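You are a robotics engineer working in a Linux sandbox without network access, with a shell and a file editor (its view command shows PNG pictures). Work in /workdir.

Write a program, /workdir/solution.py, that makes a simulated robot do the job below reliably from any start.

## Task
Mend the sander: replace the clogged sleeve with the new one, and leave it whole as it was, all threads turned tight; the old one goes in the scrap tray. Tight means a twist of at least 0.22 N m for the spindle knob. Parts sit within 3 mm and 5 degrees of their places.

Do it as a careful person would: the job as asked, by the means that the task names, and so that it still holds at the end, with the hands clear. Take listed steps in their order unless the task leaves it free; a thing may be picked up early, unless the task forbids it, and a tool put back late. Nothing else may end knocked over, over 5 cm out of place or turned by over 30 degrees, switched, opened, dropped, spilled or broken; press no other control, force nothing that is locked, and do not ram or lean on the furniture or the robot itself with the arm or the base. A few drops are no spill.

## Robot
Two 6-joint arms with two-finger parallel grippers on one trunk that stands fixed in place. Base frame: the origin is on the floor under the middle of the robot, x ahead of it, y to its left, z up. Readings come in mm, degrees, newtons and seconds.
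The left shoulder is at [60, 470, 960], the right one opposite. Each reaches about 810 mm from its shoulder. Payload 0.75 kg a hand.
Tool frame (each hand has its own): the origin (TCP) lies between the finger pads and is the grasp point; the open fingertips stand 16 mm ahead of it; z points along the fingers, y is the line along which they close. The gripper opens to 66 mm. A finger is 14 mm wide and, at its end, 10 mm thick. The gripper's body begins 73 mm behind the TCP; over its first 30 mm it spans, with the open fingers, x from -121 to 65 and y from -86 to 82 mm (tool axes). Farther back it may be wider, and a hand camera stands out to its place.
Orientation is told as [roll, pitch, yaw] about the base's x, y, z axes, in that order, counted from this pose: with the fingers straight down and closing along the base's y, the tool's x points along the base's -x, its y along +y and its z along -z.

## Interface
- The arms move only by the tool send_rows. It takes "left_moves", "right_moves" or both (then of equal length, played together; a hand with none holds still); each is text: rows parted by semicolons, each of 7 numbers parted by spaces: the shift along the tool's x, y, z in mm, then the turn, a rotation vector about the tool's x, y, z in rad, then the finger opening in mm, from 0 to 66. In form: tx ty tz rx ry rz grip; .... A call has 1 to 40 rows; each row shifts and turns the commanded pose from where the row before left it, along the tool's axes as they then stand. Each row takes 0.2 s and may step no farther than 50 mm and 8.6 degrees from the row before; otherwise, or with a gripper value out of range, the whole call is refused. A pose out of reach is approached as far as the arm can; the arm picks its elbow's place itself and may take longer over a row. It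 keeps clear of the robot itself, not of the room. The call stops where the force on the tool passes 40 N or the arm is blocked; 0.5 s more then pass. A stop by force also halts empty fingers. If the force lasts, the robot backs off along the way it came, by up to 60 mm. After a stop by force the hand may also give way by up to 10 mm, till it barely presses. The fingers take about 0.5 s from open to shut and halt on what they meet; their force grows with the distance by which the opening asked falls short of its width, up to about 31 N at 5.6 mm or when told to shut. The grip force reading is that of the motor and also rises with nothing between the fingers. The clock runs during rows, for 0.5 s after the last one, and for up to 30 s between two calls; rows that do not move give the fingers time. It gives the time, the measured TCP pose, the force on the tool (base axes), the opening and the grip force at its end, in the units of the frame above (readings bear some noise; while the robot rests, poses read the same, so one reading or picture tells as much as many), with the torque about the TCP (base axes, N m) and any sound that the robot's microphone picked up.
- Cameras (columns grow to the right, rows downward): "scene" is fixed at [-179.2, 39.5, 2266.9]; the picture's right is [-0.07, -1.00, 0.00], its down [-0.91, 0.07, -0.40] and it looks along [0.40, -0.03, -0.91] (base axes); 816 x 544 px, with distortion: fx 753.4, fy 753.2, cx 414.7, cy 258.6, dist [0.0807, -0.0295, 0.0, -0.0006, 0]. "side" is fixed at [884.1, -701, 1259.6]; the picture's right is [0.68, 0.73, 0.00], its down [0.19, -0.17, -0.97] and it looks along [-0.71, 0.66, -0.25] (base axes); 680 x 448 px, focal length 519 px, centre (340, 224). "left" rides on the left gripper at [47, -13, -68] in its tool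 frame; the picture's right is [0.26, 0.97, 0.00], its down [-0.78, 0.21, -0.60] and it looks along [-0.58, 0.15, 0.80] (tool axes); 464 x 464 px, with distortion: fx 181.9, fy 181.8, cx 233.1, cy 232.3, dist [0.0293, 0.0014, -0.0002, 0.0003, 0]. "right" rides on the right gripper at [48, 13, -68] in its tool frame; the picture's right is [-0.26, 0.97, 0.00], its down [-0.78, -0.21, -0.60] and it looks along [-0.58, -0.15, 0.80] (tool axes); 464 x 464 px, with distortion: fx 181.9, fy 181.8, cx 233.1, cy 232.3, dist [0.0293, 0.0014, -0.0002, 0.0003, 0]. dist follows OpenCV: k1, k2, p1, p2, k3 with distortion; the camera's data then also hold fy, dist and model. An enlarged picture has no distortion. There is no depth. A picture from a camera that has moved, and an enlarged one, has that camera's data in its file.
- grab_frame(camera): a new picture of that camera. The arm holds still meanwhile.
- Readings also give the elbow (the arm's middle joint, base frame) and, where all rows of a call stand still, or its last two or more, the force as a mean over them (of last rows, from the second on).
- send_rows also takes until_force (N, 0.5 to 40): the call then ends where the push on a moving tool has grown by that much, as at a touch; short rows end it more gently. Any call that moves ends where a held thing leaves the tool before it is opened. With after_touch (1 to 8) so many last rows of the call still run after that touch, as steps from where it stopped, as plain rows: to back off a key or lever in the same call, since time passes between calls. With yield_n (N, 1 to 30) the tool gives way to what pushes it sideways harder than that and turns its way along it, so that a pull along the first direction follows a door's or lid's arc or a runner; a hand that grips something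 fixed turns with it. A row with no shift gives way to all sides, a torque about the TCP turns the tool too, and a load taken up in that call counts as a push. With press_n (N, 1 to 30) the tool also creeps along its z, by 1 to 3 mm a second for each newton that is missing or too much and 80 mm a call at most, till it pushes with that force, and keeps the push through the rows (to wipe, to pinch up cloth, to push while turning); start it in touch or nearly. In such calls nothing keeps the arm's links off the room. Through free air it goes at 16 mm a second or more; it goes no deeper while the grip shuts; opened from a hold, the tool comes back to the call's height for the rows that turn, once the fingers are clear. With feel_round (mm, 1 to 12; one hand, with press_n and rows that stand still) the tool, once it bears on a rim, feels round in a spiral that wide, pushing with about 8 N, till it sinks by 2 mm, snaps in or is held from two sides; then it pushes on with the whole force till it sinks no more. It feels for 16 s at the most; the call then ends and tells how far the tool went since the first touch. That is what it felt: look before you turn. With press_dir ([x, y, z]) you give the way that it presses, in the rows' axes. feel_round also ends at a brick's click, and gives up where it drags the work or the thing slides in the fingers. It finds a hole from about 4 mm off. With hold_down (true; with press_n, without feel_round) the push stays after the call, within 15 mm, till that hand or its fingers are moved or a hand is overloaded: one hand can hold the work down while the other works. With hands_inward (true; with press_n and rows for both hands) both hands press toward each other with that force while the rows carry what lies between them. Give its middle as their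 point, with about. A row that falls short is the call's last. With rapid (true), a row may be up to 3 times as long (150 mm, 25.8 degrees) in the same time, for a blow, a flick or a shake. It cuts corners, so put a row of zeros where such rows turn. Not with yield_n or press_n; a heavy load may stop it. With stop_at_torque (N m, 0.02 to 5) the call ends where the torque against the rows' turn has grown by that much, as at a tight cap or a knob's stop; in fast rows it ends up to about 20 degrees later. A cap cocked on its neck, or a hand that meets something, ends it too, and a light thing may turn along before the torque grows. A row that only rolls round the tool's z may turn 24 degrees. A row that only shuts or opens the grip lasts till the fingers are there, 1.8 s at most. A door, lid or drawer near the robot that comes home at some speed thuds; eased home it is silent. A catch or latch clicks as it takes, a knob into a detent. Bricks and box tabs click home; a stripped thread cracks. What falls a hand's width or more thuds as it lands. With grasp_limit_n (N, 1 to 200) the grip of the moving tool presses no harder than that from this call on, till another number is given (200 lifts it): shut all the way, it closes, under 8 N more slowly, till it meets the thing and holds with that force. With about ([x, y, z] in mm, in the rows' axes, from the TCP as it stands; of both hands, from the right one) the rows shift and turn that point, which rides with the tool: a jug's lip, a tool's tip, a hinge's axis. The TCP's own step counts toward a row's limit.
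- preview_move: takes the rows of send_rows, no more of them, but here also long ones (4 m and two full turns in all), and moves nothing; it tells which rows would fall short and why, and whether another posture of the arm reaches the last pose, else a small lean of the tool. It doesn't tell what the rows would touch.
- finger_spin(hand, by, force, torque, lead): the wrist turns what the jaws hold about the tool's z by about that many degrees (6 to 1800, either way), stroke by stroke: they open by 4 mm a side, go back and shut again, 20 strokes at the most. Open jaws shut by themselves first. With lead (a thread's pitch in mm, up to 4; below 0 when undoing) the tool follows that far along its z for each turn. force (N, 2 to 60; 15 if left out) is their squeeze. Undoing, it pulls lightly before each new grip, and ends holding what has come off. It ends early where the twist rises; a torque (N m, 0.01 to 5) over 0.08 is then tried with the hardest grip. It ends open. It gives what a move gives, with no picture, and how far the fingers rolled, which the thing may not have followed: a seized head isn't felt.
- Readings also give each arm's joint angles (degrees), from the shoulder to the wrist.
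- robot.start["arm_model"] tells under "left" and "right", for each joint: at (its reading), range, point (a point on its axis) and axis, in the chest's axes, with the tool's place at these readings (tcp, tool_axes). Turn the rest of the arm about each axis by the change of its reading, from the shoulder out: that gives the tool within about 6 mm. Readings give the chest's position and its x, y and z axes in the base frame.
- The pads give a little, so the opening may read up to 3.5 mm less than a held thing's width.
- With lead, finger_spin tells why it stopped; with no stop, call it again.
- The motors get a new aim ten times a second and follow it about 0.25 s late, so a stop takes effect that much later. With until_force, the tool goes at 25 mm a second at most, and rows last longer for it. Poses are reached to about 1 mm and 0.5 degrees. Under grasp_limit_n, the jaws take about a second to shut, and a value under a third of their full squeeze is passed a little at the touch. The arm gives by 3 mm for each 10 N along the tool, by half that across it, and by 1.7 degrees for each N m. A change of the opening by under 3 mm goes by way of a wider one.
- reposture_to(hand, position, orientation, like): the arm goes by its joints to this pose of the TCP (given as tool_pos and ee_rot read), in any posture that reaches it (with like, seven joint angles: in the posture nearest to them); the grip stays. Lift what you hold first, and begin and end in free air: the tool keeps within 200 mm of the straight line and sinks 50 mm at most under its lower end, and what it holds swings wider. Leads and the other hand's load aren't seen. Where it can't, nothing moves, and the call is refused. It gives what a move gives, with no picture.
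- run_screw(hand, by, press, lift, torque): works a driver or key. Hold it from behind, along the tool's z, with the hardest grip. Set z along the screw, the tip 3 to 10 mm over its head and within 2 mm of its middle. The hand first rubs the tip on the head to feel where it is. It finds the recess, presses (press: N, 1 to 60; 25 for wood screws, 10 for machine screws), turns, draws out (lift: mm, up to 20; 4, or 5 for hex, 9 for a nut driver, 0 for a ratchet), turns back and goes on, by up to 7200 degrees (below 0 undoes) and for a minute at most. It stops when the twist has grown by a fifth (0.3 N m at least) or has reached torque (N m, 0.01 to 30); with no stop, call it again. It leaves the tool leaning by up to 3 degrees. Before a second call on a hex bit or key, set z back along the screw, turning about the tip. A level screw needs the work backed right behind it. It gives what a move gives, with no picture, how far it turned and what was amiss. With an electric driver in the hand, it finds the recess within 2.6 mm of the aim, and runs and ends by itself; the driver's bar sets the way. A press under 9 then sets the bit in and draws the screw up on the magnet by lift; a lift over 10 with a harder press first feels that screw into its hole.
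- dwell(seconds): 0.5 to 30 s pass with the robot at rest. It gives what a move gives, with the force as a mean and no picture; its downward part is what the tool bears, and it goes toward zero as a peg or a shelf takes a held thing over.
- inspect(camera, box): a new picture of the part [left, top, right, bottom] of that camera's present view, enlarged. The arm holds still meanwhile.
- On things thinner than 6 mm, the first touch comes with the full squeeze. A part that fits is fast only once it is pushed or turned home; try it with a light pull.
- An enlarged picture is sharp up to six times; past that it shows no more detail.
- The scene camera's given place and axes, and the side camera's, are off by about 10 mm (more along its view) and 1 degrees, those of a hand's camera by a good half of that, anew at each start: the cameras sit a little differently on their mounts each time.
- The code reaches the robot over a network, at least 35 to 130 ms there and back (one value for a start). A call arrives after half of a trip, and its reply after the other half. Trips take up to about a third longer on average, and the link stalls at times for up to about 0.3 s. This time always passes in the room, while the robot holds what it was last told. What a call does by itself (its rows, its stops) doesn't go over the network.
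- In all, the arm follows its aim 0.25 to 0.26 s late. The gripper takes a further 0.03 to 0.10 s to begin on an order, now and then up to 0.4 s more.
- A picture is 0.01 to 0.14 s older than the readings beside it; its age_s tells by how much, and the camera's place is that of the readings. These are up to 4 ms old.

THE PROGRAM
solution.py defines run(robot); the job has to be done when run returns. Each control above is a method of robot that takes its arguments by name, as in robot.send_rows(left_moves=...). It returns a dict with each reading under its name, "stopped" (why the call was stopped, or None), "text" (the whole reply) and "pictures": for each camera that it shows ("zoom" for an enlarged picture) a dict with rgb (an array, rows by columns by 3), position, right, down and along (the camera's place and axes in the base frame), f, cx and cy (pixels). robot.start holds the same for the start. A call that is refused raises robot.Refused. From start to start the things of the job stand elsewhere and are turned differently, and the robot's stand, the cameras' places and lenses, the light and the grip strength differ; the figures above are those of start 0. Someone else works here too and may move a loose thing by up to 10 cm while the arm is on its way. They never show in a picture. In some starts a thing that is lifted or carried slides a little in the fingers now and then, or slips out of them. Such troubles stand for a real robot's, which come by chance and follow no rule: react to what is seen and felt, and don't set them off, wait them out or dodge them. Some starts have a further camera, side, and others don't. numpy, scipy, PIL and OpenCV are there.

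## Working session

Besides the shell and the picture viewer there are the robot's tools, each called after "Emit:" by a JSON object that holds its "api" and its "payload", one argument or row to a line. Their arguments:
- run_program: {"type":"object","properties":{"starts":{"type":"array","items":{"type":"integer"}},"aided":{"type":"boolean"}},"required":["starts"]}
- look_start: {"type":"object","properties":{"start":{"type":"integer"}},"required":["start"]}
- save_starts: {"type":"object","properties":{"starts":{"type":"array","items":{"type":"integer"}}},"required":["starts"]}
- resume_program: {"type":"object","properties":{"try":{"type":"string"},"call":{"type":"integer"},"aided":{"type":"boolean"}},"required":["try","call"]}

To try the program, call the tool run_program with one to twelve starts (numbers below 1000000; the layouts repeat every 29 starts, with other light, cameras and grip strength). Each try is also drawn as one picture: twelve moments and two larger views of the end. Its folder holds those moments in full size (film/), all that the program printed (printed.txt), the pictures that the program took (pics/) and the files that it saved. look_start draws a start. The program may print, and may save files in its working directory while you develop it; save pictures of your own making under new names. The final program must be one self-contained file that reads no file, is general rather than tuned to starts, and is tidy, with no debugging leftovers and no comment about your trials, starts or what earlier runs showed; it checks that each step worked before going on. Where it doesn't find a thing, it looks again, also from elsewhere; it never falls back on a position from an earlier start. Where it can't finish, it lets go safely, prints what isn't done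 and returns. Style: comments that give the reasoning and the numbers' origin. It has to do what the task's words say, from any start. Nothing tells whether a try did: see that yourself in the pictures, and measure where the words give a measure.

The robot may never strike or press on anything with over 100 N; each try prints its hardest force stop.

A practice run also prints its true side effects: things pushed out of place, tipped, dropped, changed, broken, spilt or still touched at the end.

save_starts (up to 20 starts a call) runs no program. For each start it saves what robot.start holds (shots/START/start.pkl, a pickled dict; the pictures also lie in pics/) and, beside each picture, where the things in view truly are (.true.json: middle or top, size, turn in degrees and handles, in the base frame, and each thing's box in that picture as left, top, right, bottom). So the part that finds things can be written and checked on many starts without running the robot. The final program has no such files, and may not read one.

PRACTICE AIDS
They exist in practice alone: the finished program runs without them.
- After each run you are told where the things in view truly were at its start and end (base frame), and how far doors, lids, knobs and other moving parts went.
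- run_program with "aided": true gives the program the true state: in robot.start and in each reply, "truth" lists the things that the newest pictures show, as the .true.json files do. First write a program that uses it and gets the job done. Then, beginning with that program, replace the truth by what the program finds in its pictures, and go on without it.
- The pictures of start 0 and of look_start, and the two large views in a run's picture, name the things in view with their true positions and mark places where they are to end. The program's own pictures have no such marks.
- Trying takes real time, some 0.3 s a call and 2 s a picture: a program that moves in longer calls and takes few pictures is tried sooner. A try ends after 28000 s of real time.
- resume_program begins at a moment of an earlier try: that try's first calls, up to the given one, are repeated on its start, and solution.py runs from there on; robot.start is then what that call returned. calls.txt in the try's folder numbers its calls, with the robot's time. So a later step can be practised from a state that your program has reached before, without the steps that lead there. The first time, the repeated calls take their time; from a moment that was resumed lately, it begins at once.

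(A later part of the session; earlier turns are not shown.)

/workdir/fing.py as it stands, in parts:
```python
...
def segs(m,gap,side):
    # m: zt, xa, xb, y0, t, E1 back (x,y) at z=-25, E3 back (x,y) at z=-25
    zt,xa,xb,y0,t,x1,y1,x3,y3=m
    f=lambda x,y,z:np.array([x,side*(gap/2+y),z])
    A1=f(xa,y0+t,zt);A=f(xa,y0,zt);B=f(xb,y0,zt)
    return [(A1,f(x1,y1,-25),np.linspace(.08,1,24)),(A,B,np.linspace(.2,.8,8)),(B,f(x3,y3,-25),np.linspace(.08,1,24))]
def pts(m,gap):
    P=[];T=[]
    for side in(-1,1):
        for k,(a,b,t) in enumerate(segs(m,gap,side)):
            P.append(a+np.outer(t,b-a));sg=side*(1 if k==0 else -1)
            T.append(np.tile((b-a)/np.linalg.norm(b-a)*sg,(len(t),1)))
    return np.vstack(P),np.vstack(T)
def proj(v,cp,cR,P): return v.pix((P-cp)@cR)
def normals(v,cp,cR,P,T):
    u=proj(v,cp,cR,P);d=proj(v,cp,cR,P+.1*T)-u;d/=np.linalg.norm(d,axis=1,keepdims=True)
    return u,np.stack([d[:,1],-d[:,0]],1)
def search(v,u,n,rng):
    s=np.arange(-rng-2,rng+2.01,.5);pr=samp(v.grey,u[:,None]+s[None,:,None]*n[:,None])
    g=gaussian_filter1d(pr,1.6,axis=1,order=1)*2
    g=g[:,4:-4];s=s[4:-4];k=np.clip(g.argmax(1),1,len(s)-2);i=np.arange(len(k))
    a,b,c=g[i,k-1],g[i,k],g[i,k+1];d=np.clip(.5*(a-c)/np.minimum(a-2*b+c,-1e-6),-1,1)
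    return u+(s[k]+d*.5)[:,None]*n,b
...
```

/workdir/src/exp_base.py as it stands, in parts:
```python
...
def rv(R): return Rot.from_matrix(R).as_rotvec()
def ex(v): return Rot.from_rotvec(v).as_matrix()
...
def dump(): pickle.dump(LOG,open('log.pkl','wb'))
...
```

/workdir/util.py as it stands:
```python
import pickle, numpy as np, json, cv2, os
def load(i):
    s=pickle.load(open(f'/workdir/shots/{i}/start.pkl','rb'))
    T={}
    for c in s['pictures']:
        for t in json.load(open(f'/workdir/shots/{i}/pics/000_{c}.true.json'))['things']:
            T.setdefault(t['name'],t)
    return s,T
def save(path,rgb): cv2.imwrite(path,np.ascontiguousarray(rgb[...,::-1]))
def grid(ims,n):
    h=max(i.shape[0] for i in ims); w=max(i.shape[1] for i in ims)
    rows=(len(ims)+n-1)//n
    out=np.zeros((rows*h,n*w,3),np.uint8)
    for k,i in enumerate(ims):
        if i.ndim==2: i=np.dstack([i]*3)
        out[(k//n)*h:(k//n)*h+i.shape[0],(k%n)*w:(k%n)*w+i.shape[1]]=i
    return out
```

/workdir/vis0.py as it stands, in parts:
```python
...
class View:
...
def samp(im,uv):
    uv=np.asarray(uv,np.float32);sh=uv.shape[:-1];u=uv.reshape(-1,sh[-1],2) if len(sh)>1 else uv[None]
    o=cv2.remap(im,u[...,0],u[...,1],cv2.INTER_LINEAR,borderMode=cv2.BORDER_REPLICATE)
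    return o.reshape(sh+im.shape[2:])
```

Emit:
{"api": "run_program", "payload": {
  "starts": [1,4,6,9,13,15],
  "aided": true
}}

```text
start 1: the program ran to its end; ended at 30 s after 28 calls; force stops 0; side effects: none; picture: runs/005_start1/film.png
truly, at the start (base frame, mm): spindle sander middle [424.0, 110.0, 984.0], turned -81.0 degrees; new sleeve middle [359.0, -71.0, 926.0], turned 6.0 degrees; drum washer middle [424.0, 110.0, 1047.0], turned -81.0 degrees; spacer collar middle [424.0, 110.0, 1059.0], turned -81.0 degrees; spindle knob middle [424.0, 110.0, 1076.0], turned -81.0 degrees; clogged sleeve middle [424.0, 110.0, 1004.0], turned -81.0 degrees; tray top [357.0, -218.0, 892.0], turned -89.0 degrees; scrap tray middle [357.0, -218.0, 903.0], turned -89.0 degrees; hand brush middle [590.0, -650.0, 939.0], turned -85.0 degrees
truly, at the end (base frame, mm): spindle sander middle [424.0, 110.0, 984.0], turned -81.0 degrees; new sleeve middle [359.0, -71.0, 926.0], turned 6.0 degrees; drum washer middle [424.0, 110.0, 1047.0], turned -81.0 degrees; spacer collar middle [424.0, 110.0, 1059.0], turned -81.0 degrees; spindle knob middle [424.0, 110.0, 1076.0], turned -81.0 degrees; clogged sleeve middle [424.0, 110.0, 1004.0], turned -81.0 degrees; tray top [357.0, -218.0, 892.0], turned -89.0 degrees; scrap tray middle [357.0, -218.0, 903.0], turned -89.0 degrees; hand brush middle [590.0, -650.0, 939.0], turned -85.0 degrees
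b t 4.7 p [388.5,145.7,1130.5] cmd-p [0.4,1.2,1.8] rpy [0.3,-10.6,-44.6] dR [-0.5,0.4,0.] F [-2.5,2.7,-2.8] T [0.01, -0.06, 0.03] gap 65.9 0.0 q [44.7,16.1,0.,55.4,-0.3,98.,-0.1] 
c t 5.7 p [418.1,116.8,1102.3] cmd-p [-0.8,1.4,4.5] rpy [-0.,-4.2,-44.6] dR [-1.1,-0.2,-0.] F [-3.4,3.3,-1.1] T [-0.02, -0.02, -0.02] gap 65.9 0.0 q [44.5,34.4,0.,30.1,0.1,111.4,-0.2] 
d t 7.8 p [382.9,151.1,1128.6] cmd-p [-2.4,2.5,5.9] rpy [-0.2,-44.6,-45.] dR [-1.1,-0.7,0.] F [2.3,-2.4,1.6] T [0.03, 0.07, -0.01] gap 65.9 0.1 q [44.4,-8.6,0.,97.5,0.8,46.5,-1.] 
e t 10.9 p [416.1,118.5,1111.4] cmd-p [-1.6,1.,-0.5] rpy [4.1,-3.4,-104.2] dR [-0.4,0.1,-0.4] F [-4.4,4.8,-2.8] T [-0.09, -0.02, -0.02] gap 65.9 0.0 q [44.3,32.8,0.,31.5,0.8,110.6,-59.7] 
f t 15.6 p [416.3,117.6,1102.] cmd-p [-1.,0.5,2.5] rpy [-3.6,-3.3,15.1] dR [-0.8,0.1,-0.1] F [-2.,2.1,-1.6] T [-0.04, -0.06, -0.01] gap 65.9 0.1 q [45.,32.2,0.,34.2,-0.9,108.9,59.5] 
g t 19.1 p [403.6,127.8,1146.1] cmd-p [-1.9,3.8,6.4] rpy [0.5,-58.4,-45.8] dR [-1.3,-0.5,0.1] F [2.6,-2.5,0.6] T [0.08, 0.04, -0.04] gap 65.9 0.1 q [44.8,-8.5,0.,101.4,0.4,28.7,-0.9] 
cal t 23.7 p [461.6,334.1,1104.2] cmd-p [18.4,-4.1,25.8] rpy [-2.2,-4.8,-19.9] dR [3.7,3.8,-0.] F [3.3,-1.1,1.2] T [-0.03, -0.07, 0.0] gap 65.9 0.1 q [17.5,10.3,0.,68.3,2.4,96.6,-2.2]

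start 4: the program ran to its end; ended at 29 s after 28 calls; force stops 0; side effects: none; picture: runs/005_start4/film.png
truly, at the start (base frame, mm): spindle sander middle [417.0, 162.0, 984.0], turned -82.0 degrees; new sleeve middle [421.0, -16.0, 926.0], turned 89.0 degrees; drum washer middle [417.0, 162.0, 1047.0], turned -82.0 degrees; spacer collar middle [417.0, 162.0, 1059.0], turned -82.0 degrees; spindle knob middle [417.0, 162.0, 1076.0], turned -82.0 degrees; clogged sleeve middle [417.0, 162.0, 1004.0], turned -82.0 degrees; tray top [418.0, -185.0, 892.0], turned -107.0 degrees; scrap tray middle [418.0, -185.0, 903.0], turned -107.0 degrees; hand brush middle [590.0, -650.0, 939.0], turned -85.0 degrees
truly, at the end (base frame, mm): spindle sander middle [417.0, 162.0, 984.0], turned -82.0 degrees; new sleeve middle [421.0, -16.0, 926.0], turned 89.0 degrees; drum washer middle [417.0, 162.0, 1047.0], turned -82.0 degrees; spacer collar middle [417.0, 162.0, 1059.0], turned -82.0 degrees; spindle knob middle [417.0, 162.0, 1076.0], turned -82.0 degrees; clogged sleeve middle [417.0, 162.0, 1004.0], turned -82.0 degrees; tray top [418.0, -185.0, 892.0], turned -107.0 degrees; scrap tray middle [418.0, -185.0, 903.0], turned -107.0 degrees; hand brush middle [590.0, -650.0, 939.0], turned -85.0 degrees
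b t 3.5 p [376.8,197.,1135.] cmd-p [1.7,-2.,-0.5] rpy [-0.2,-11.4,-41.3] dR [0.4,0.2,-0.1] F [-1.6,1.,-2.] T [-0.04, -0.05, 0.0] gap 66.1 0.2 q [40.7,5.6,0.,69.1,0.3,93.9,-0.5] 
c t 4.7 p [408.5,167.7,1104.7] cmd-p [2.7,-1.2,-0.2] rpy [-0.2,-4.9,-40.8] dR [0.4,0.,-0.1] F [-3.1,2.9,-2.1] T [-0.06, -0.09, -0.02] gap 66.1 0.0 q [40.8,19.3,0.,55.4,0.2,100.5,-0.1] 
d t 6.7 p [374.5,199.8,1127.9] cmd-p [-0.3,0.2,1.9] rpy [0.4,-43.8,-41.] dR [-0.6,-0.7,0.1] F [2.1,-1.4,1.1] T [0.01, 0.06, 0.01] gap 66.1 0.1 q [40.6,-15.7,0.,104.5,-0.1,47.4,-0.4] 
e t 9.9 p [406.5,169.5,1106.7] cmd-p [2.7,-0.8,0.2] rpy [4.3,-3.7,-100.7] dR [0.3,-0.1,-0.2] F [-3.,3.,-2.9] T [-0.1, -0.03, -0.01] gap 66.1 0.1 q [40.4,18.1,0.,56.5,1.1,99.8,-60.] 
f t 15.5 p [409.4,170.5,1112.] cmd-p [2.7,-2.7,-6.8] rpy [-4.5,-2.2,18.9] dR [0.3,0.1,0.2] F [-3.2,3.3,-2.8] T [-0.09, -0.07, 0.02] gap 66.1 0.0 q [40.4,19.5,0.,53.3,0.3,102.2,59.2] 
g t 19.0 p [397.3,176.8,1146.5] cmd-p [-0.3,2.1,-3.3] rpy [0.,-59.1,-40.4] dR [-0.6,-0.7,-0.1] F [2.5,-2.4,1.] T [0.07, 0.02, 0.01] gap 66.1 0.0 q [41.1,-16.,0.,109.,-1.4,27.8,1.6] 
cal t 23.6 p [478.3,332.9,1126.9] cmd-p [1.7,-2.9,3.1] rpy [-1.,-0.7,-19.8] dR [1.2,0.3,-0.2] F [5.2,-1.5,2.2] T [-0.05, -0.11, 0.0] gap 66.1 0.0 q [17.7,19.5,0.,50.4,1.1,109.5,-1.8]

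start 6: the program ran to its end; ended at 31 s after 28 calls; force stops 0; side effects: none; picture: runs/005_start6/film.png
truly, at the start (base frame, mm): spindle sander middle [419.0, 121.0, 984.0], turned -89.0 degrees; new sleeve middle [317.0, -61.0, 926.0], turned 173.0 degrees; drum washer middle [419.0, 121.0, 1047.0], turned -89.0 degrees; spacer collar middle [419.0, 121.0, 1059.0], turned -89.0 degrees; spindle knob middle [419.0, 121.0, 1076.0], turned -89.0 degrees; clogged sleeve middle [419.0, 121.0, 1004.0], turned -89.0 degrees; tray top [340.0, -199.0, 892.0], turned -90.0 degrees; scrap tray middle [340.0, -199.0, 903.0], turned -90.0 degrees; hand brush middle [540.0, -700.0, 939.0], turned -85.0 degrees
truly, at the end (base frame, mm): spindle sander middle [419.0, 121.0, 984.0], turned -89.0 degrees; new sleeve middle [317.0, -61.0, 926.0], turned 173.0 degrees; drum washer middle [419.0, 121.0, 1047.0], turned -89.0 degrees; spacer collar middle [419.0, 121.0, 1059.0], turned -89.0 degrees; spindle knob middle [419.0, 121.0, 1076.0], turned -89.0 degrees; clogged sleeve middle [419.0, 121.0, 1004.0], turned -89.0 degrees; tray top [340.0, -199.0, 892.0], turned -90.0 degrees; scrap tray middle [340.0, -199.0, 903.0], turned -90.0 degrees; hand brush middle [540.0, -700.0, 939.0], turned -85.0 degrees; mailer leaflet middle [770.0, 366.0, 873.0], turned 180.0 degrees
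b t 3.9 p [380.9,158.7,1133.9] cmd-p [1.8,0.2,-0.2] rpy [-0.2,-11.,-44.3] dR [0.3,-0.1,0.1] F [-2.2,2.3,-3.] T [-0.05, -0.08, -0.02] gap 66.0 0.0 q [44.1,12.3,0.,60.4,0.2,96.4,-0.3] 
c t 5.3 p [413.,128.9,1105.3] cmd-p [0.6,-0.7,-0.5] rpy [0.2,-5.,-44.2] dR [0.1,0.,0.] F [-2.3,3.2,-2.3] T [-0.09, -0.05, 0.0] gap 66.0 0.1 q [44.,28.1,0.,40.9,-0.2,106.1,-0.3] 
d t 7.5 p [378.4,162.,1124.9] cmd-p [-1.8,0.1,4.6] rpy [0.1,-43.8,-43.9] dR [-0.8,-0.8,-0.3] F [2.5,-2.6,0.7] T [0.06, 0.02, 0.01] gap 66.0 0.1 q [44.3,-10.2,0.,99.4,-0.5,47.,0.6] 
e t 10.7 p [409.9,128.2,1109.] cmd-p [0.1,-0.1,0.6] rpy [3.9,-4.,-104.2] dR [0.3,-0.3,-0.3] F [-3.8,4.2,-2.9] T [-0.07, -0.03, 0.05] gap 66.0 0.1 q [43.6,27.7,0.,40.6,1.6,106.5,-60.] 
f t 15.5 p [412.3,128.,1105.9] cmd-p [-0.4,-0.1,-0.3] rpy [-4.3,-2.3,15.5] dR [0.1,0.2,0.] F [-3.8,3.6,-2.3] T [0.0, -0.1, 0.0] gap 66.0 0.1 q [44.,28.3,0.,40.1,0.4,106.7,59.6] 
g t 19.1 p [397.7,140.,1146.] cmd-p [-0.6,1.8,3.7] rpy [0.3,-59.2,-43.9] dR [-0.5,-0.4,-0.4] F [1.7,-2.2,1.1] T [0.04, 0.02, 0.03] gap 66.0 0.1 q [44.8,-11.,0.,104.4,-2.1,27.4,2.2] 
cal t 24.2 p [462.1,332.,1107.4] cmd-p [17.9,-2.,22.6] rpy [-2.4,-3.9,-19.8] dR [3.6,2.8,-0.1] F [5.4,-1.1,2.1] T [-0.08, -0.08, 0.0] gap 66.0 0.0 q [17.5,11.8,0.,65.7,2.7,98.8,-1.9]

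start 9: the program ran to its end; ended at 29 s after 28 calls; force stops 0; side effects: none; picture: runs/005_start9/film.png
truly, at the start (base frame, mm): spindle sander middle [404.0, 136.0, 984.0], turned -67.0 degrees; new sleeve middle [330.0, -68.0, 926.0], turned -38.0 degrees; drum washer middle [404.0, 136.0, 1047.0], turned -67.0 degrees; spacer collar middle [404.0, 136.0, 1059.0], turned -67.0 degrees; spindle knob middle [404.0, 136.0, 1076.0], turned -67.0 degrees; clogged sleeve middle [404.0, 136.0, 1004.0], turned -67.0 degrees; tray top [422.0, -212.0, 892.0], turned -84.0 degrees; scrap tray middle [422.0, -212.0, 903.0], turned -84.0 degrees; hand brush middle [590.0, -650.0, 939.0], turned -85.0 degrees
truly, at the end (base frame, mm): spindle sander middle [404.0, 136.0, 984.0], turned -67.0 degrees; new sleeve middle [330.0, -68.0, 926.0], turned -38.0 degrees; drum washer middle [404.0, 136.0, 1047.0], turned -67.0 degrees; spacer collar middle [404.0, 136.0, 1059.0], turned -67.0 degrees; spindle knob middle [404.0, 136.0, 1076.0], turned -67.0 degrees; clogged sleeve middle [404.0, 136.0, 1004.0], turned -67.0 degrees; tray top [422.0, -212.0, 892.0], turned -84.0 degrees; scrap tray middle [422.0, -212.0, 903.0], turned -84.0 degrees; hand brush middle [590.0, -650.0, 939.0], turned -85.0 degrees
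b t 3.8 p [366.7,173.6,1132.2] cmd-p [0.4,-1.3,0.1] rpy [-0.2,-10.9,-44.3] dR [0.1,0.,-0.1] F [-2.5,2.3,-2.2] T [-0.09, -0.02, 0.0] gap 66.0 0.0 q [43.9,7.6,0.,67.2,0.3,94.2,-0.4] 
c t 5.0 p [397.1,143.9,1104.] cmd-p [0.1,-2.2,1.1] rpy [-0.2,-4.8,-44.2] dR [0.1,-0.2,-0.] F [-2.6,2.9,-2.5] T [-0.05, -0.05, 0.0] gap 66.0 0.1 q [44.,21.5,0.,51.9,0.2,102.,-0.3] 
d t 7.1 p [363.,175.5,1128.2] cmd-p [-1.9,0.1,2.9] rpy [-0.1,-44.6,-43.9] dR [-0.2,-0.5,-0.1] F [2.3,-2.,1.3] T [0.04, 0.02, 0.02] gap 66.0 0.1 q [44.2,-14.2,0.,103.1,-0.2,46.7,0.3] 
e t 10.2 p [395.5,144.8,1108.6] cmd-p [-0.6,-1.8,-0.7] rpy [4.5,-3.2,-104.2] dR [0.2,-0.,-0.3] F [-3.5,3.1,-3.2] T [-0.09, -0.07, -0.02] gap 66.0 0.1 q [43.9,20.9,0.,51.8,0.5,101.9,-60.1] 
f t 14.9 p [396.6,139.7,1104.8] cmd-p [-0.4,1.5,-0.5] rpy [-4.2,-2.3,15.1] dR [-0.1,-0.1,0.5] F [-3.,2.5,-2.] T [-0.05, -0.09, 0.01] gap 66.0 0.1 q [44.1,21.9,0.,51.1,0.4,102.2,59.1] 
g t 18.4 p [384.1,156.6,1145.9] cmd-p [-2.,1.8,3.6] rpy [-1.1,-59.4,-43.2] dR [-0.4,-0.5,0.1] F [2.7,-1.5,1.9] T [0.04, 0.02, -0.03] gap 66.0 0.1 q [43.7,-15.,0.,108.4,1.3,27.2,-0.9] 
cal t 23.1 p [477.4,331.,1118.8] cmd-p [2.6,-1.,11.2] rpy [-1.7,-1.6,-20.] dR [2.1,0.9,0.] F [5.6,-1.8,2.2] T [-0.09, -0.09, -0.05] gap 66.0 0.1 q [17.6,17.9,0.,54.5,1.8,106.1,-1.9]

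start 13: the program ran to its end; ended at 28 s after 28 calls; force stops 0; side effects: none; picture: runs/005_start13/film.png
truly, at the start (base frame, mm): spindle sander middle [451.0, 202.0, 984.0], turned -75.0 degrees; new sleeve middle [397.0, 10.0, 926.0], turned -114.0 degrees; drum washer middle [451.0, 202.0, 1047.0], turned -75.0 degrees; spacer collar middle [451.0, 202.0, 1059.0], turned -75.0 degrees; spindle knob middle [451.0, 202.0, 1076.0], turned -75.0 degrees; clogged sleeve middle [451.0, 202.0, 1004.0], turned -75.0 degrees; tray top [413.0, -144.0, 892.0], turned -54.0 degrees; hand brush middle [590.0, -600.0, 939.0], turned -85.0 degrees; scrap tray middle [413.0, -144.0, 903.0], turned -54.0 degrees
truly, at the end (base frame, mm): spindle sander middle [451.0, 202.0, 984.0], turned -75.0 degrees; new sleeve middle [397.0, 10.0, 926.0], turned -114.0 degrees; drum washer middle [451.0, 202.0, 1047.0], turned -75.0 degrees; spacer collar middle [451.0, 202.0, 1059.0], turned -75.0 degrees; spindle knob middle [451.0, 202.0, 1076.0], turned -75.0 degrees; clogged sleeve middle [451.0, 202.0, 1004.0], turned -75.0 degrees; tray top [413.0, -144.0, 892.0], turned -54.0 degrees; hand brush middle [590.0, -600.0, 939.0], turned -85.0 degrees; scrap tray middle [413.0, -144.0, 903.0], turned -54.0 degrees
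b t 3.6 p [405.7,231.4,1134.3] cmd-p [0.7,-3.,1.4] rpy [0.1,-11.1,-34.7] dR [0.1,0.2,-0.1] F [-1.5,2.1,-2.5] T [-0.08, -0.07, -0.01] gap 66.0 0.1 q [34.6,6.4,0.,68.5,0.1,94.2,-0.2] 
c t 5.0 p [440.2,205.3,1105.5] cmd-p [3.3,-0.6,0.9] rpy [-0.1,-4.7,-34.6] dR [0.,-0.1,0.1] F [-3.6,3.4,-2.4] T [-0.02, -0.09, 0.0] gap 66.0 0.1 q [34.6,20.4,0.,53.5,0.2,101.5,0.] 
d t 7.1 p [406.8,236.3,1128.4] cmd-p [-2.,-1.,2.5] rpy [-0.3,-44.3,-34.] dR [-0.3,-0.8,-0.1] F [2.8,-0.9,1.6] T [0.04, 0.04, 0.0] gap 66.0 0.1 q [33.8,-15.2,0.,104.,0.7,46.8,-0.7] 
e t 10.1 p [439.3,209.7,1107.3] cmd-p [1.4,-3.,0.2] rpy [4.3,-3.6,-94.6] dR [0.3,-0.2,-0.2] F [-3.9,2.7,-2.9] T [-0.09, -0.07, -0.02] gap 66.0 0.0 q [34.1,18.6,0.,55.7,1.,100.1,-60.1] 
f t 14.9 p [442.4,206.8,1106.2] cmd-p [1.8,-2.2,-1.] rpy [-4.2,-1.9,25.3] dR [0.1,-0.3,0.1] F [-1.7,0.3,-0.4] T [0.05, 0.03, 0.02] gap 66.0 0.0 q [34.3,20.7,0.,52.8,0.5,101.9,59.7] 
g t 18.3 p [427.8,217.1,1146.5] cmd-p [0.2,-0.3,2.5] rpy [-0.,-59.6,-34.3] dR [-0.4,-0.6,-0.1] F [2.4,-2.3,1.] T [0.06, 0.05, -0.04] gap 66.0 0.0 q [34.5,-15.9,0.,109.3,-0.2,26.9,0.2] 
cal t 22.6 p [472.5,334.7,1118.3] cmd-p [7.5,-4.7,11.7] rpy [-1.2,-2.1,-20.1] dR [1.8,1.6,0.1] F [4.7,-1.5,2.8] T [-0.04, -0.06, 0.05] gap 66.0 0.0 q [17.8,15.7,0.,57.9,1.4,104.4,-2.]

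start 15: the program ran to its end; ended at 31 s after 28 calls; force stops 0; side effects: none; picture: runs/005_start15/film.png
truly, at the start (base frame, mm): spindle sander middle [382.0, 68.0, 984.0], turned -110.0 degrees; new sleeve middle [340.0, -162.0, 926.0], turned -48.0 degrees; drum washer middle [382.0, 68.0, 1047.0], turned -110.0 degrees; spacer collar middle [382.0, 68.0, 1059.0], turned -110.0 degrees; spindle knob middle [382.0, 68.0, 1076.0], turned -110.0 degrees; clogged sleeve middle [382.0, 68.0, 1004.0], turned -110.0 degrees; tray top [488.0, -279.0, 892.0], turned -99.0 degrees; scrap tray middle [488.0, -279.0, 903.0], turned -99.0 degrees; hand brush middle [590.0, -700.0, 939.0], turned -85.0 degrees
truly, at the end (base frame, mm): spindle sander middle [382.0, 68.0, 984.0], turned -110.0 degrees; new sleeve middle [340.0, -162.0, 926.0], turned -48.0 degrees; drum washer middle [382.0, 68.0, 1047.0], turned -110.0 degrees; spacer collar middle [382.0, 68.0, 1059.0], turned -110.0 degrees; spindle knob middle [382.0, 68.0, 1076.0], turned -110.0 degrees; clogged sleeve middle [382.0, 68.0, 1004.0], turned -110.0 degrees; tray top [488.0, -279.0, 892.0], turned -99.0 degrees; scrap tray middle [488.0, -279.0, 903.0], turned -99.0 degrees; hand brush middle [590.0, -700.0, 939.0], turned -85.0 degrees
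b t 4.9 p [351.2,104.1,1131.8] cmd-p [1.7,0.5,3.9] rpy [0.2,-10.6,-51.8] dR [-1.,0.1,0.2] F [-2.3,3.6,-2.6] T [0.01, -0.06, 0.02] gap 66.0 0.2 q [51.7,17.5,0.,52.9,-0.3,98.8,-0.1] 
c t 6.1 p [376.9,76.,1105.] cmd-p [0.5,0.3,3.9] rpy [-0.1,-5.3,-51.2] dR [-0.7,0.2,0.1] F [-3.,4.1,-3.3] T [-0.08, -0.06, -0.01] gap 66.0 0.0 q [51.2,33.8,0.,30.9,0.,110.1,-0.1] 
d t 8.4 p [347.3,113.,1124.5] cmd-p [-2.3,2.1,9.4] rpy [0.1,-43.9,-51.4] dR [-1.6,-0.4,-0.3] F [2.1,-3.5,1.7] T [0.1, 0.05, 0.03] gap 66.0 0.0 q [51.1,-7.6,0.,96.8,0.2,47.,-0.4] 
e t 11.5 p [372.7,77.4,1110.7] cmd-p [0.8,0.5,3.7] rpy [3.5,-3.3,-111.2] dR [-0.7,0.1,-0.] F [-3.2,5.3,-2.8] T [-0.03, -0.04, -0.02] gap 66.0 0.0 q [50.9,34.4,0.,28.6,1.3,112.3,-59.7] 
f t 16.4 p [377.4,75.5,1106.1] cmd-p [-0.9,0.8,2.6] rpy [-3.3,-3.5,8.9] dR [-0.9,0.2,-0.1] F [-4.,3.9,-3.4] T [-0.1, -0.04, -0.03] gap 66.0 0.1 q [51.6,34.7,0.,29.3,-1.4,111.4,59.8] 
g t 19.9 p [362.9,88.4,1144.7] cmd-p [-0.5,3.8,7.9] rpy [0.9,-58.6,-52.7] dR [-1.4,0.,-0.1] F [2.2,-2.3,2.3] T [0.07, -0.01, 0.02] gap 66.0 0.0 q [51.4,-8.,0.,101.2,0.3,28.3,-1.] 
cal t 24.9 p [460.8,335.6,1099.7] cmd-p [19.2,-5.6,30.3] rpy [-3.,-4.3,-19.7] dR [4.3,3.,-0.2] F [3.2,-1.2,1.4] T [-0.06, -0.11, 0.0] gap 66.0 0.2 q [16.9,10.4,0.,69.,3.2,96.6,-2.5]
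```

```bash
cd /workdir; cat > fing2.py <<'E'
from fing import *
cRn=np.array([[.2559,.9667,0],[-.7758,.2053,-.5967],[-.5768,.1527,.8025]]).T
U,_,V=np.linalg.svd(cRn);cRn=U@V;cpn=np.array([47.55,-12.55,-68.5])
def coarse(views,m,cp,cR,span=12,st=2):
    best=None;g=np.arange(-span,span+.1,st);D=np.array(np.meshgrid(g,g,g)).reshape(3,-1).T;sc=np.zeros(len(D))
    for v,gap in views:
        P,T=pts(m,gap);u,n=normals(v,cp,cR,P,T);U=v.pix((P[None]-cp-D[:,None])@cR);k=v.f[0]/182*2.5*st/2
        G=np.sqrt(v.grey)
        sc+=np.clip(samp(G,U+k*n)-samp(G,U-k*n),-3,3).mean(1)
    return cp+D[sc.argmax()],sc.max()/len(views)
def draw(v,m,gap,cp,cR,k=2):
    im=cv2.resize(((v.rgb/255)**.6*255).astype(np.uint8),None,fx=k,fy=k,interpolation=cv2.INTER_CUBIC)
    P,T=pts(m,gap);u,n=normals(v,cp,cR,P,T)
    for a,b in zip(u,n):
        cv2.circle(im,tuple(np.round((a+.5)*k-.5).astype(int).tolist()),1,(255,0,0),-1)
    return im
if __name__=='__main__':
    L=pickle.load(open('runs/004_start0/log.pkl','rb'))
    v=View(L[2]['pic'])
    obs={(-1,0):[(233,488),(0,512)],(-1,1):[(242,491),(236,568)],(-1,2):[(236,568),(60,810)],(1,0):[(778,625),(927,708)],(1,1):[(775,627),(740,686)],(1,2):[(740,686),(793,920)]}
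    def res(x):
        m=[16,x[0],-x[0],0,x[1],x[2],x[3],x[4],x[8]];cp=x[5:8];r=[]
        for (side,k),us in obs.items():
            a,b,_=segs(m,66,side)[k];pa,pb=proj(v,cp,cRn,np.array([a,b]));d=(pb-pa)/np.linalg.norm(pb-pa)
            for j,u in enumerate(us):
                e=np.array(u)/2-.5-pa;r.append(e[0]*d[1]-e[1]*d[0])
        return r
    o=least_squares(res,[5,1,10,15,-10,45,-18,-62,0]);print(o.x.round(2),o.fun.round(2));x=o.x
    m=np.array([16,x[0],-x[0],0,x[1],x[2],x[3],x[4],x[8]])
    ims=[]
    for s in (1,4,6):
        L=pickle.load(open(f'runs/005_start{s}/log.pkl','rb'))
        vs=[(View(l['pic']),l['gap']) for l in L if l['tag'][0]=='z']
        cp,sc=coarse(vs[:1],m,cpn,cRn,st=1.5);print(cp,sc)
        ims+=[draw(v,m,g,cp,cRn,1) for v,g in vs]
    save('v/f.png',grid(ims,4))
E
python3 fing2.py
```

```text
[  3.79   8.15  10.16  33.23 -44.17  43.51 -16.82 -62.51  22.29] [ 0.    0.    0.04  0.32 -0.4  -0.    0.    0.    0.02  0.29 -0.32  0.  ]
[ 43.05 -14.05 -62.5 ] 1.678214192390442
[ 38.55  -5.05 -59.5 ] 1.7407265901565552
[ 52.05 -15.55 -76.  ] 1.9628527164459229
```

View /workdir/v/f.png

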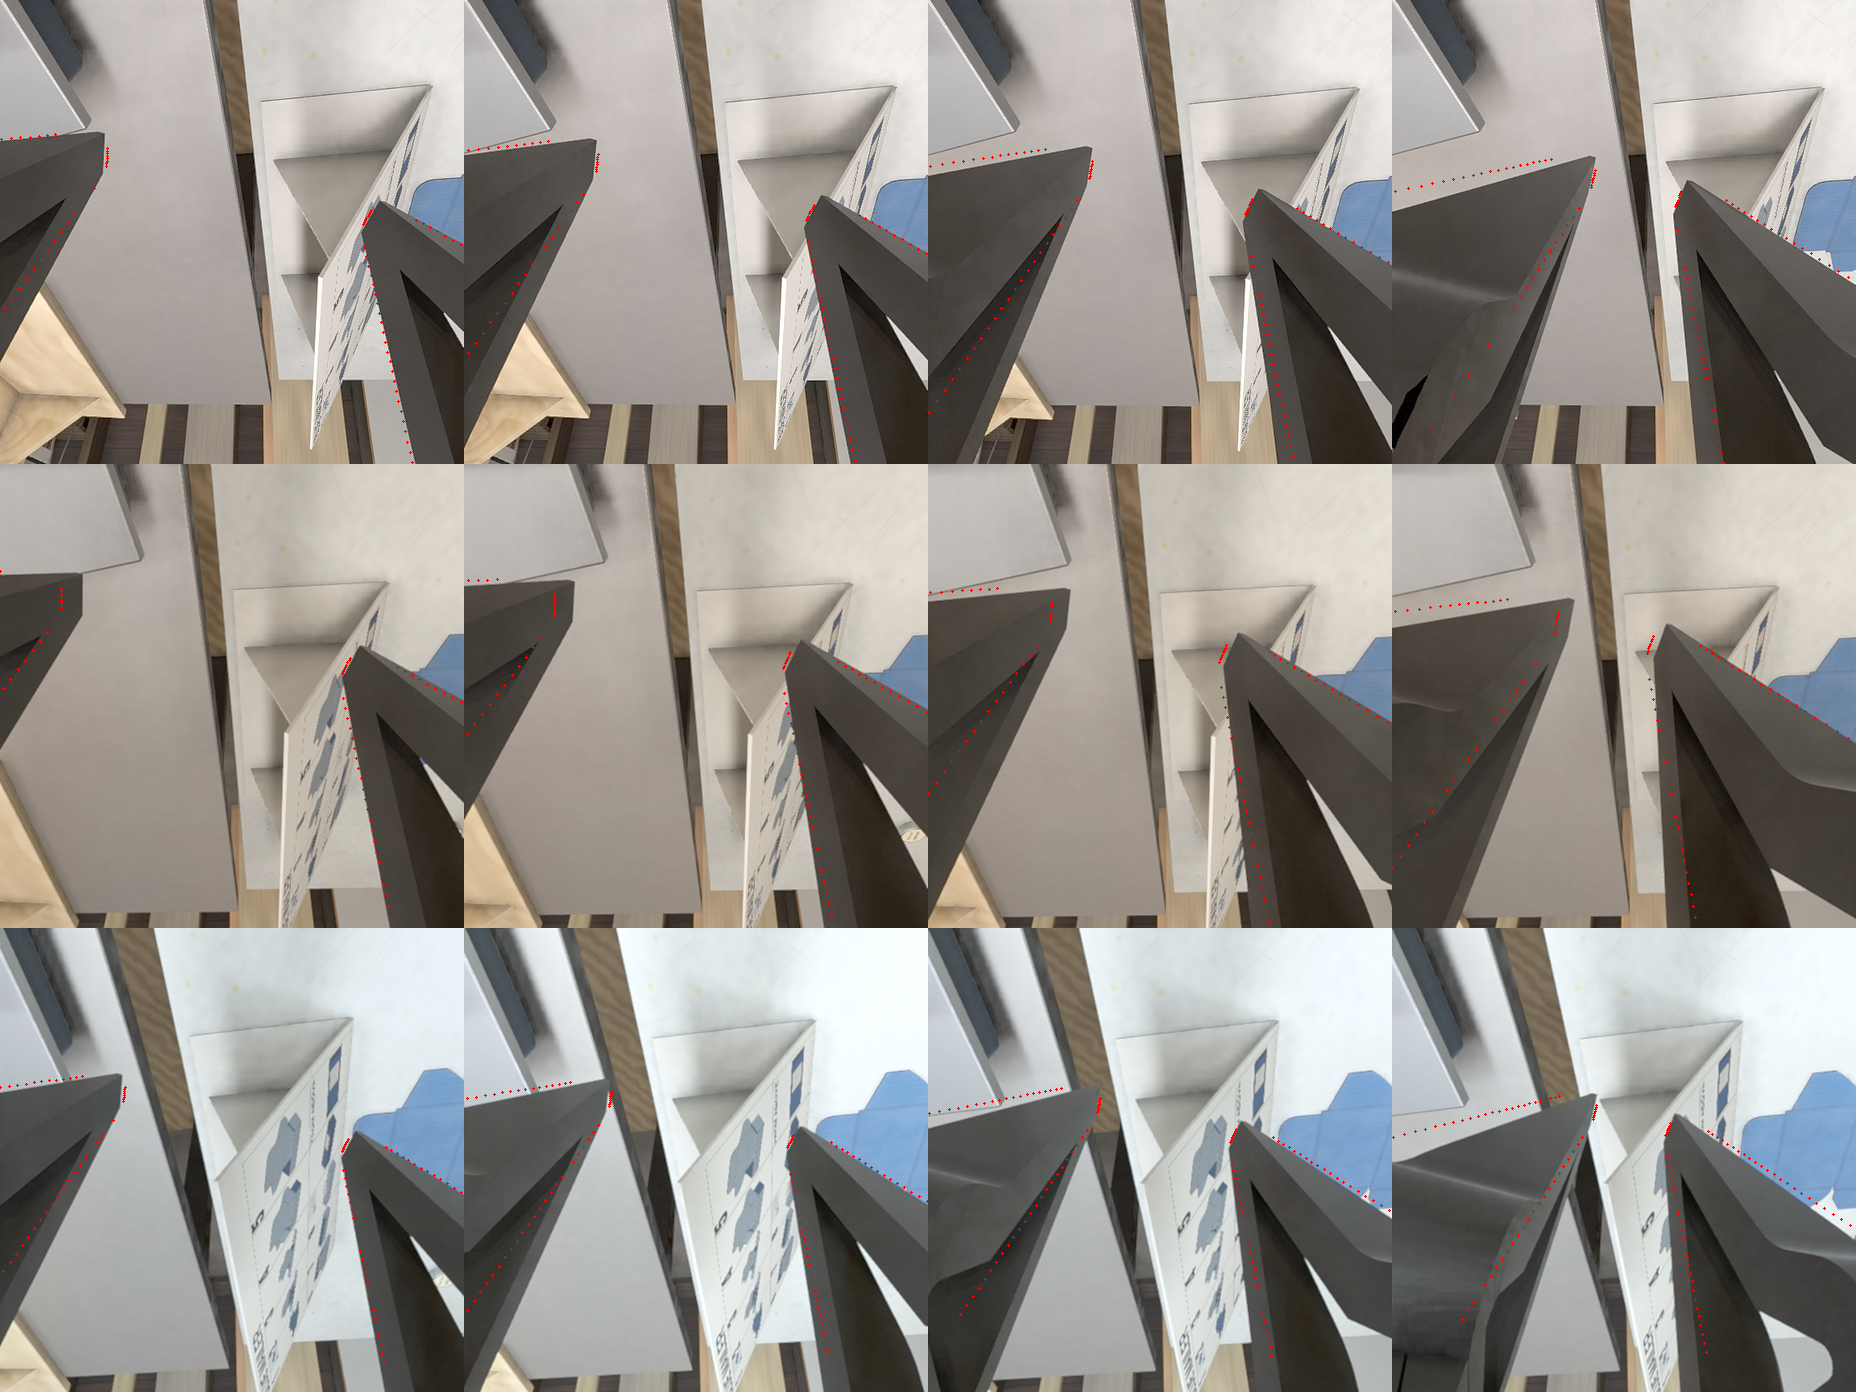

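```bash
cd /workdir; cat > fing3.py <<'E'
from fing2 import *
L=pickle.load(open('runs/005_start1/log.pkl','rb'));Z=[l for l in L if l['tag'][0]=='z']
O=[(Z[0],{(-1,0):[(100,131),(0,141)],(-1,1):[(104,133),(104,168)],(-1,2):[(104,168),(0,355)],(1,0):[(381,201),(463,247)],(1,1):[(378,202),(363,227)],(1,2):[(363,227),(415,463)]}),
(Z[3],{(-1,0):[(199,156),(0,212)],(-1,1):[(203,158),(203,188)],(-1,2):[(203,188),(108,463)],(1,0):[(298,180),(463,293)],(1,1):[(295,181),(282,208)],(1,2):[(282,208),(296,463)]})]
def res(x):
    m=[16,x[0],-x[0],0,x[1],x[2],x[3],x[4],x[8]];cp=x[5:8];r=[]
    for l,obs in O:
        v=View(l['pic'])
        for (side,k),us in obs.items():
            a,b,_=segs(m,l['gap'],side)[k];pa,pb=proj(v,cp,cRn,np.array([a,b]));d=(pb-pa)/np.linalg.norm(pb-pa)
            for j,u in enumerate(us):
                e=np.array(u)-pa;r.append(e[0]*d[1]-e[1]*d[0])
    return r+[x[1]-1]
o=least_squares(res,[5,1,10,15,-10,45,-18,-62,0]);print(o.x.round(2),o.fun.round(1));x=o.x
m=np.array([16,x[0],-x[0],0,x[1],x[2],x[3],x[4],x[8]])
sets=[]
for s in (1,4,6,9,13,15):
    L=pickle.load(open(f'runs/005_start{s}/log.pkl','rb'))
    vs=[(View(l['pic']),l['gap']) for l in L if l['tag'][0]=='z']
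    cp,sc=coarse(vs,m,cpn,cRn,st=1.5);print(cp,sc);sets.append([vs,cp,np.zeros(3)])
for rng in (8,5,3,2,2):
    obs=[]
    for j,(vs,cp,w) in enumerate(sets):
        for v,g in vs:
            P,T=pts(m,g);u,n=normals(v,cp,ex(w)@cRn,P,T);e,st=search(v,u,n,rng)
            ok=(st>6)&(u>4).all(1)&(u<459).all(1);obs.append((j,v,g,e,n,ok))
    def unpack(x): return np.array([16,x[0],-x[0],x[6],1.,x[2],x[3],x[4],x[5]]),x[7:].reshape(-1,6)
    def res(x):
        mm,C=unpack(x);r=[]
        for j,v,g,e,n,ok in obs:
            r.append(((proj(v,C[j,:3],ex(C[j,3:])@cRn,pts(mm,g)[0])-e)*n).sum(1)[ok])
        return np.concatenate(r+[C[:,3:].ravel()/np.radians(.6)*.5,[x[1]]])
    x0=np.r_[m[1],0,m[5:9],m[3],np.concatenate([np.r_[c,w] for _,c,w in sets])]
    o=least_squares(res,x0,loss='cauchy',f_scale=.5);m,C=unpack(o.x)
    for j,s in enumerate(sets): s[1]=C[j,:3];s[2]=C[j,3:]
    print(m.round(2),np.median(abs(o.fun)),np.percentile(abs(o.fun),90))
print(np.c_[C[:,:3]-cpn,np.degrees(C[:,3:])].round(2),(C[:,:3]-cpn).mean(0))
ims=[]
for vs,cp,w in sets[:2]: ims+=[draw(v,m,g,cp,ex(w)@cRn,1) for v,g in vs]
save('v/f.png',grid(ims,4));pickle.dump((m,C),open('fm.pkl','wb'))
E
python3 fing3.py
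```

```text
[  4.43   1.53  10.21  24.66 -20.69  41.08 -13.58 -60.75   4.27] [-0.5 -2.8 -0.2  1.8  1.1 -3.6 -1.7  0.3 -0.3 -0.6  0.4  2.3  0.4  0.1
 -0.8  6.   5.7 -0.7 -0.5 -1.4  1.2 -0.6  0.4 -6.2  0.5]
[ 41.55 -14.05 -62.5 ] 2.5112762451171875
[ 38.55  -8.05 -65.5 ] 2.6139729022979736
[ 50.55 -15.55 -76.  ] 2.3946640491485596
[ 40.05  -2.05 -71.5 ] 2.4236744940280914
[ 46.05  -9.55 -70.  ] 2.3695118725299835
[ 35.55 -12.55 -64.  ] 2.3635482788085938
[ 16.     5.16  -5.16   0.06   1.    12.87  20.06 -19.8    4.05] 0.17520441921191565 0.5196372106836129
[ 16.     5.13  -5.13   0.05   1.    12.69  20.31 -19.87   4.06] 0.16111426837068668 0.46832974150272383
[ 16.     5.13  -5.13   0.05   1.    12.69  20.33 -19.87   4.06] 0.1600290557878347 0.4429695194733473
[ 16.     5.13  -5.13   0.05   1.    12.67  20.34 -19.9    4.06] 0.15662218774481226 0.4295464655839254
[ 16.     5.13  -5.13   0.05   1.    12.67  20.34 -19.9    4.06] 0.1570596168308404 0.4305774269402653
[[ -6.97  -1.18   6.58   0.06   0.84  -0.15]
 [ -8.28   4.72   4.14   0.23  -0.04  -0.28]
 [  2.47  -1.8   -5.7    0.37   0.15   0.08]
 [ -7.36  10.53  -1.27   0.23   0.41  -0.13]
 [ -1.54   4.11   1.03   0.    -0.31   0.3 ]
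 [-11.35  -0.52   4.05   0.     0.29  -0.49]] [-5.50323243  2.64336738  1.46988536]
```

View /workdir/v/f.png

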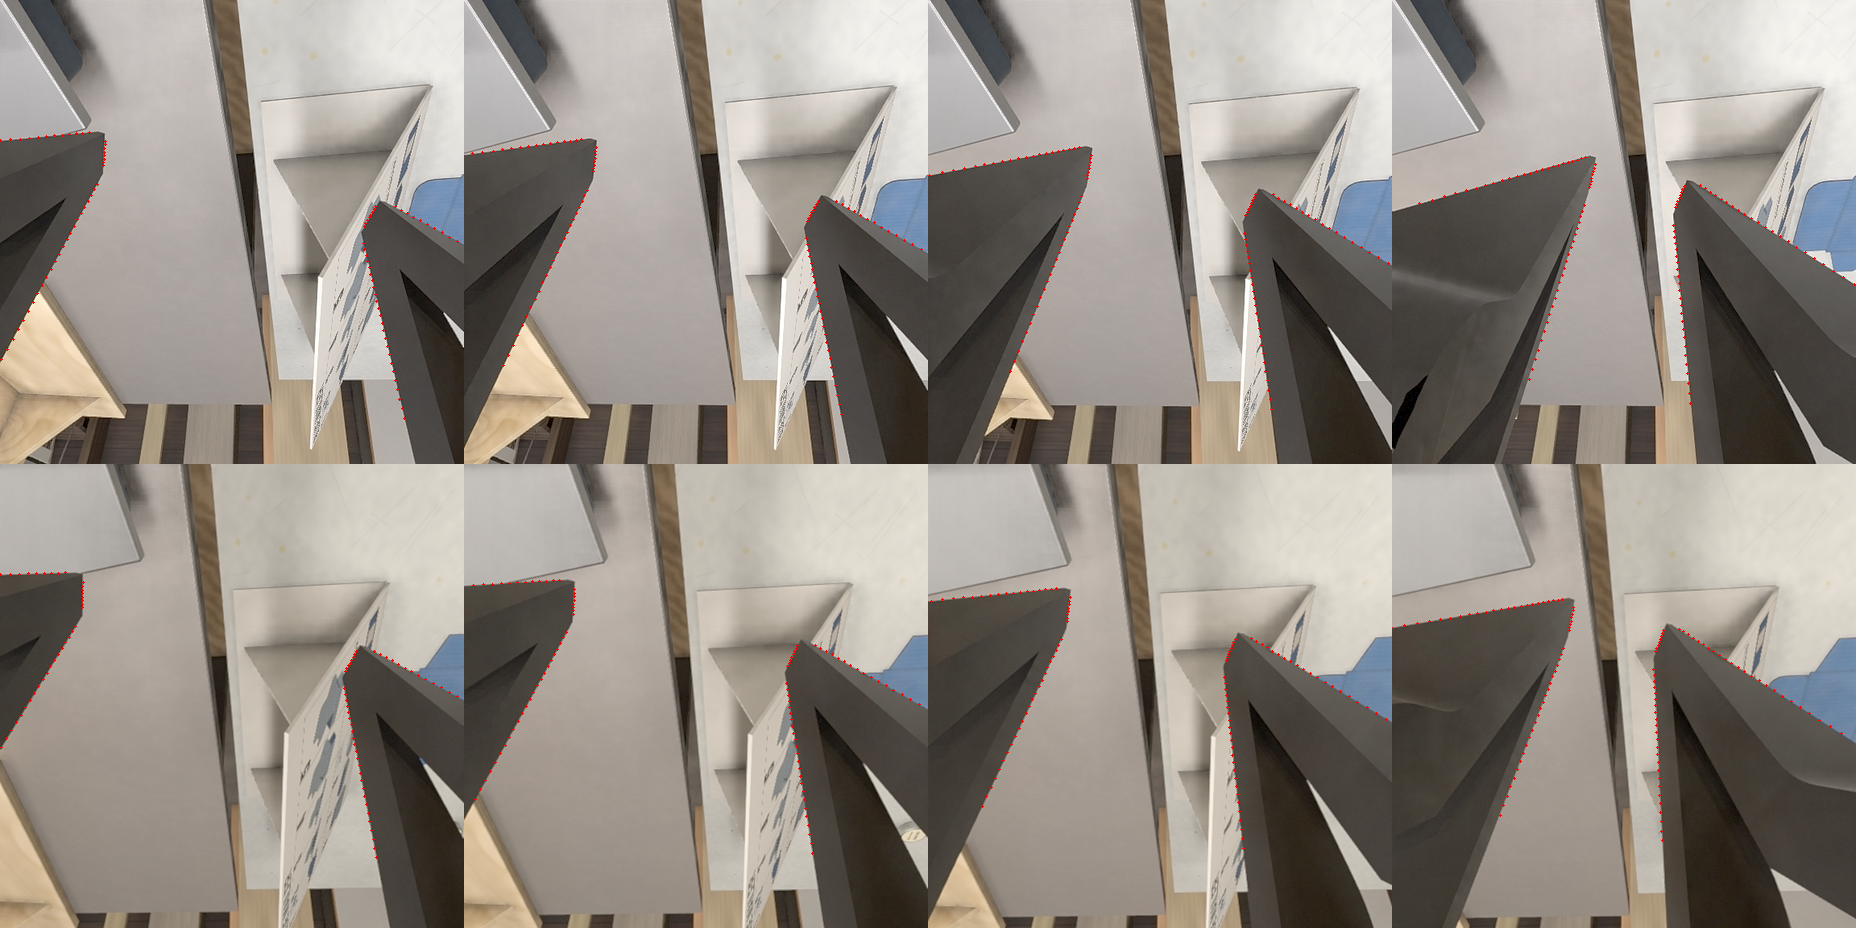

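```bash
cd /workdir; cat > fing4.py <<'E'
from fing2 import *
m,_=pickle.load(open('fm.pkl','rb'))
M=np.diag([1,-1,1.])
def calib(vs,h):
    cp0=cpn if h=='left' else M@cpn
    cR0=cRn if h=='left' else M@cRn@np.diag([-1,1,1.])
    cp,sc=coarse(vs,m,cp0+[-2,0,0],cR0,span=16,st=2);w=np.zeros(3)
    for rng in (5,3,2):
        obs=[]
        for v,g in vs:
            P,T=pts(m,g);u,n=normals(v,cp,ex(w)@cR0,P,T);e,st=search(v,u,n,rng)
            ok=(st>5)&(u>4).all(1)&(u<459).all(1);obs.append((v,P[ok],e[ok],n[ok]))
        def res(x): return np.concatenate([((proj(v,x[:3],ex(x[3:])@cR0,P)-e)*n).sum(1) for v,P,e,n in obs]+[x[3:]/np.radians(.4)*.5])
        o=least_squares(res,np.r_[cp,w],loss='cauchy',f_scale=.4);cp=o.x[:3];w=o.x[3:]
    return cp-cp0,np.degrees(w),(abs(o.fun[:-3])<.5).sum()
if __name__=='__main__':
  for h in('left','right'):
    D=[]
    for i in range(40):
        s,T=load(i);d,w,n=calib([(View(s['pictures'][h]),66)],h);D.append(np.r_[d,w,n])
    D=np.array(D);ok=D[:,6]>55;print(h,ok.sum(),D[ok].mean(0).round(2),D[ok].std(0).round(2),abs(D[ok]).max(0).round(1));print(D[[1,4,6,9,13,15]].round(1))
E
python3 fing4.py
```

```text
left 40 [-4.920e+00 -4.200e-01  2.550e+00 -1.200e-01  4.000e-01 -6.000e-02
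  9.988e+01] [4.62 3.4  5.54 0.37 0.41 0.31 9.59] [ 12.8  10.3  14.8   0.8   1.3   1.  112. ]
[[-7.20e+00 -1.30e+00  6.70e+00 -0.00e+00  1.00e+00 -1.00e-01  8.70e+01]
 [-8.40e+00  4.60e+00  4.40e+00  2.00e-01  1.00e-01 -3.00e-01  1.06e+02]
 [ 2.30e+00 -2.20e+00 -5.30e+00  2.00e-01  2.00e-01 -0.00e+00  1.12e+02]
 [-7.50e+00  1.03e+01 -1.10e+00  2.00e-01  5.00e-01 -2.00e-01  1.07e+02]
 [-1.70e+00  3.80e+00  1.30e+00 -1.00e-01 -2.00e-01  2.00e-01  1.11e+02]
 [-1.15e+01 -7.00e-01  4.30e+00 -1.00e-01  4.00e-01 -5.00e-01  9.30e+01]]
right 40 [-4.59 -1.26  1.58 -0.11  0.37 -0.26 91.  ] [4.43 4.81 6.08 0.56 0.35 0.93 8.11] [ 12.5  16.4  13.2   2.    1.3   3.1 111. ]
[[ -4.4  -2.6  -3.5   0.5   0.6  -0.5  84. ]
 [ -2.7  -5.7   3.5  -0.5   0.3  -1.8  92. ]
 [-10.8  -0.9  11.   -0.2   0.5   0.3  94. ]
 [ -5.8  -3.8  -1.1  -0.3   0.2  -1.2  90. ]
 [ -7.5  -9.7   7.7  -0.6   0.5  -1.6  75. ]
 [ -5.4   3.9  -9.5  -0.3   0.7   0.7  93. ]]
```

```bash
cd /workdir; cat > kin.py <<'E'
from util import *; from vis0 import *
def Ry(a): return ex([0,a,0])
def Rz(a): return ex([0,0,a])
def fk(q,h='left'):
    q=np.radians(q);s=-1 if h=='left' else 1
    R=Rz(s*q[0])@Ry(q[1]);p=np.array([60,-s*470,960.])+R@[59.55,0,300]
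    R=R@Ry(q[3]);p=p+R@[0,0,300];R=R@Rz(s*q[4])@Ry(q[5])@Rz(s*q[6])
    return p+R@[0,0,199.7],R
if __name__=='__main__':
    np.set_printoptions(suppress=True,linewidth=150)
    cpn=np.array([47.55,-12.55,-68.5]);cRn=np.array([[.2559,.9667,0],[-.7758,.2053,-.5967],[-.5768,.1527,.8025]]).T
    D=[]
    for s in (1,4,6,9,13,15):
        L=pickle.load(open(f'runs/005_start{s}/log.pkl','rb'))
        for l in L[:8]:
            p,R=fk(l['q']);v=View(l['pic']);Rc=v.R@cRn.T;pc=v.p-Rc@cpn
            D.append(np.r_[l['p']-p,pc-p,pc-l['p'],np.degrees(rv(l['R']@R.T)),np.degrees(rv(Rc@R.T)),np.degrees(rv(Rc@l['R'].T))])
    D=np.array(D);print(D.mean(0).round(2));print(D.std(0).round(2))
E
python3 kin.py
```

```text
[-0.07 -0.17 -0.27  0.37 -0.4   0.21  0.44 -0.23  0.48 -0.03 -0.02  0.05 -0.06 -0.02  0.04 -0.02  0.   -0.01]
[0.64 0.66 0.71 0.7  0.62 0.82 1.08 0.92 0.86 0.08 0.09 0.08 0.1  0.08 0.08 0.09 0.1  0.09]
```

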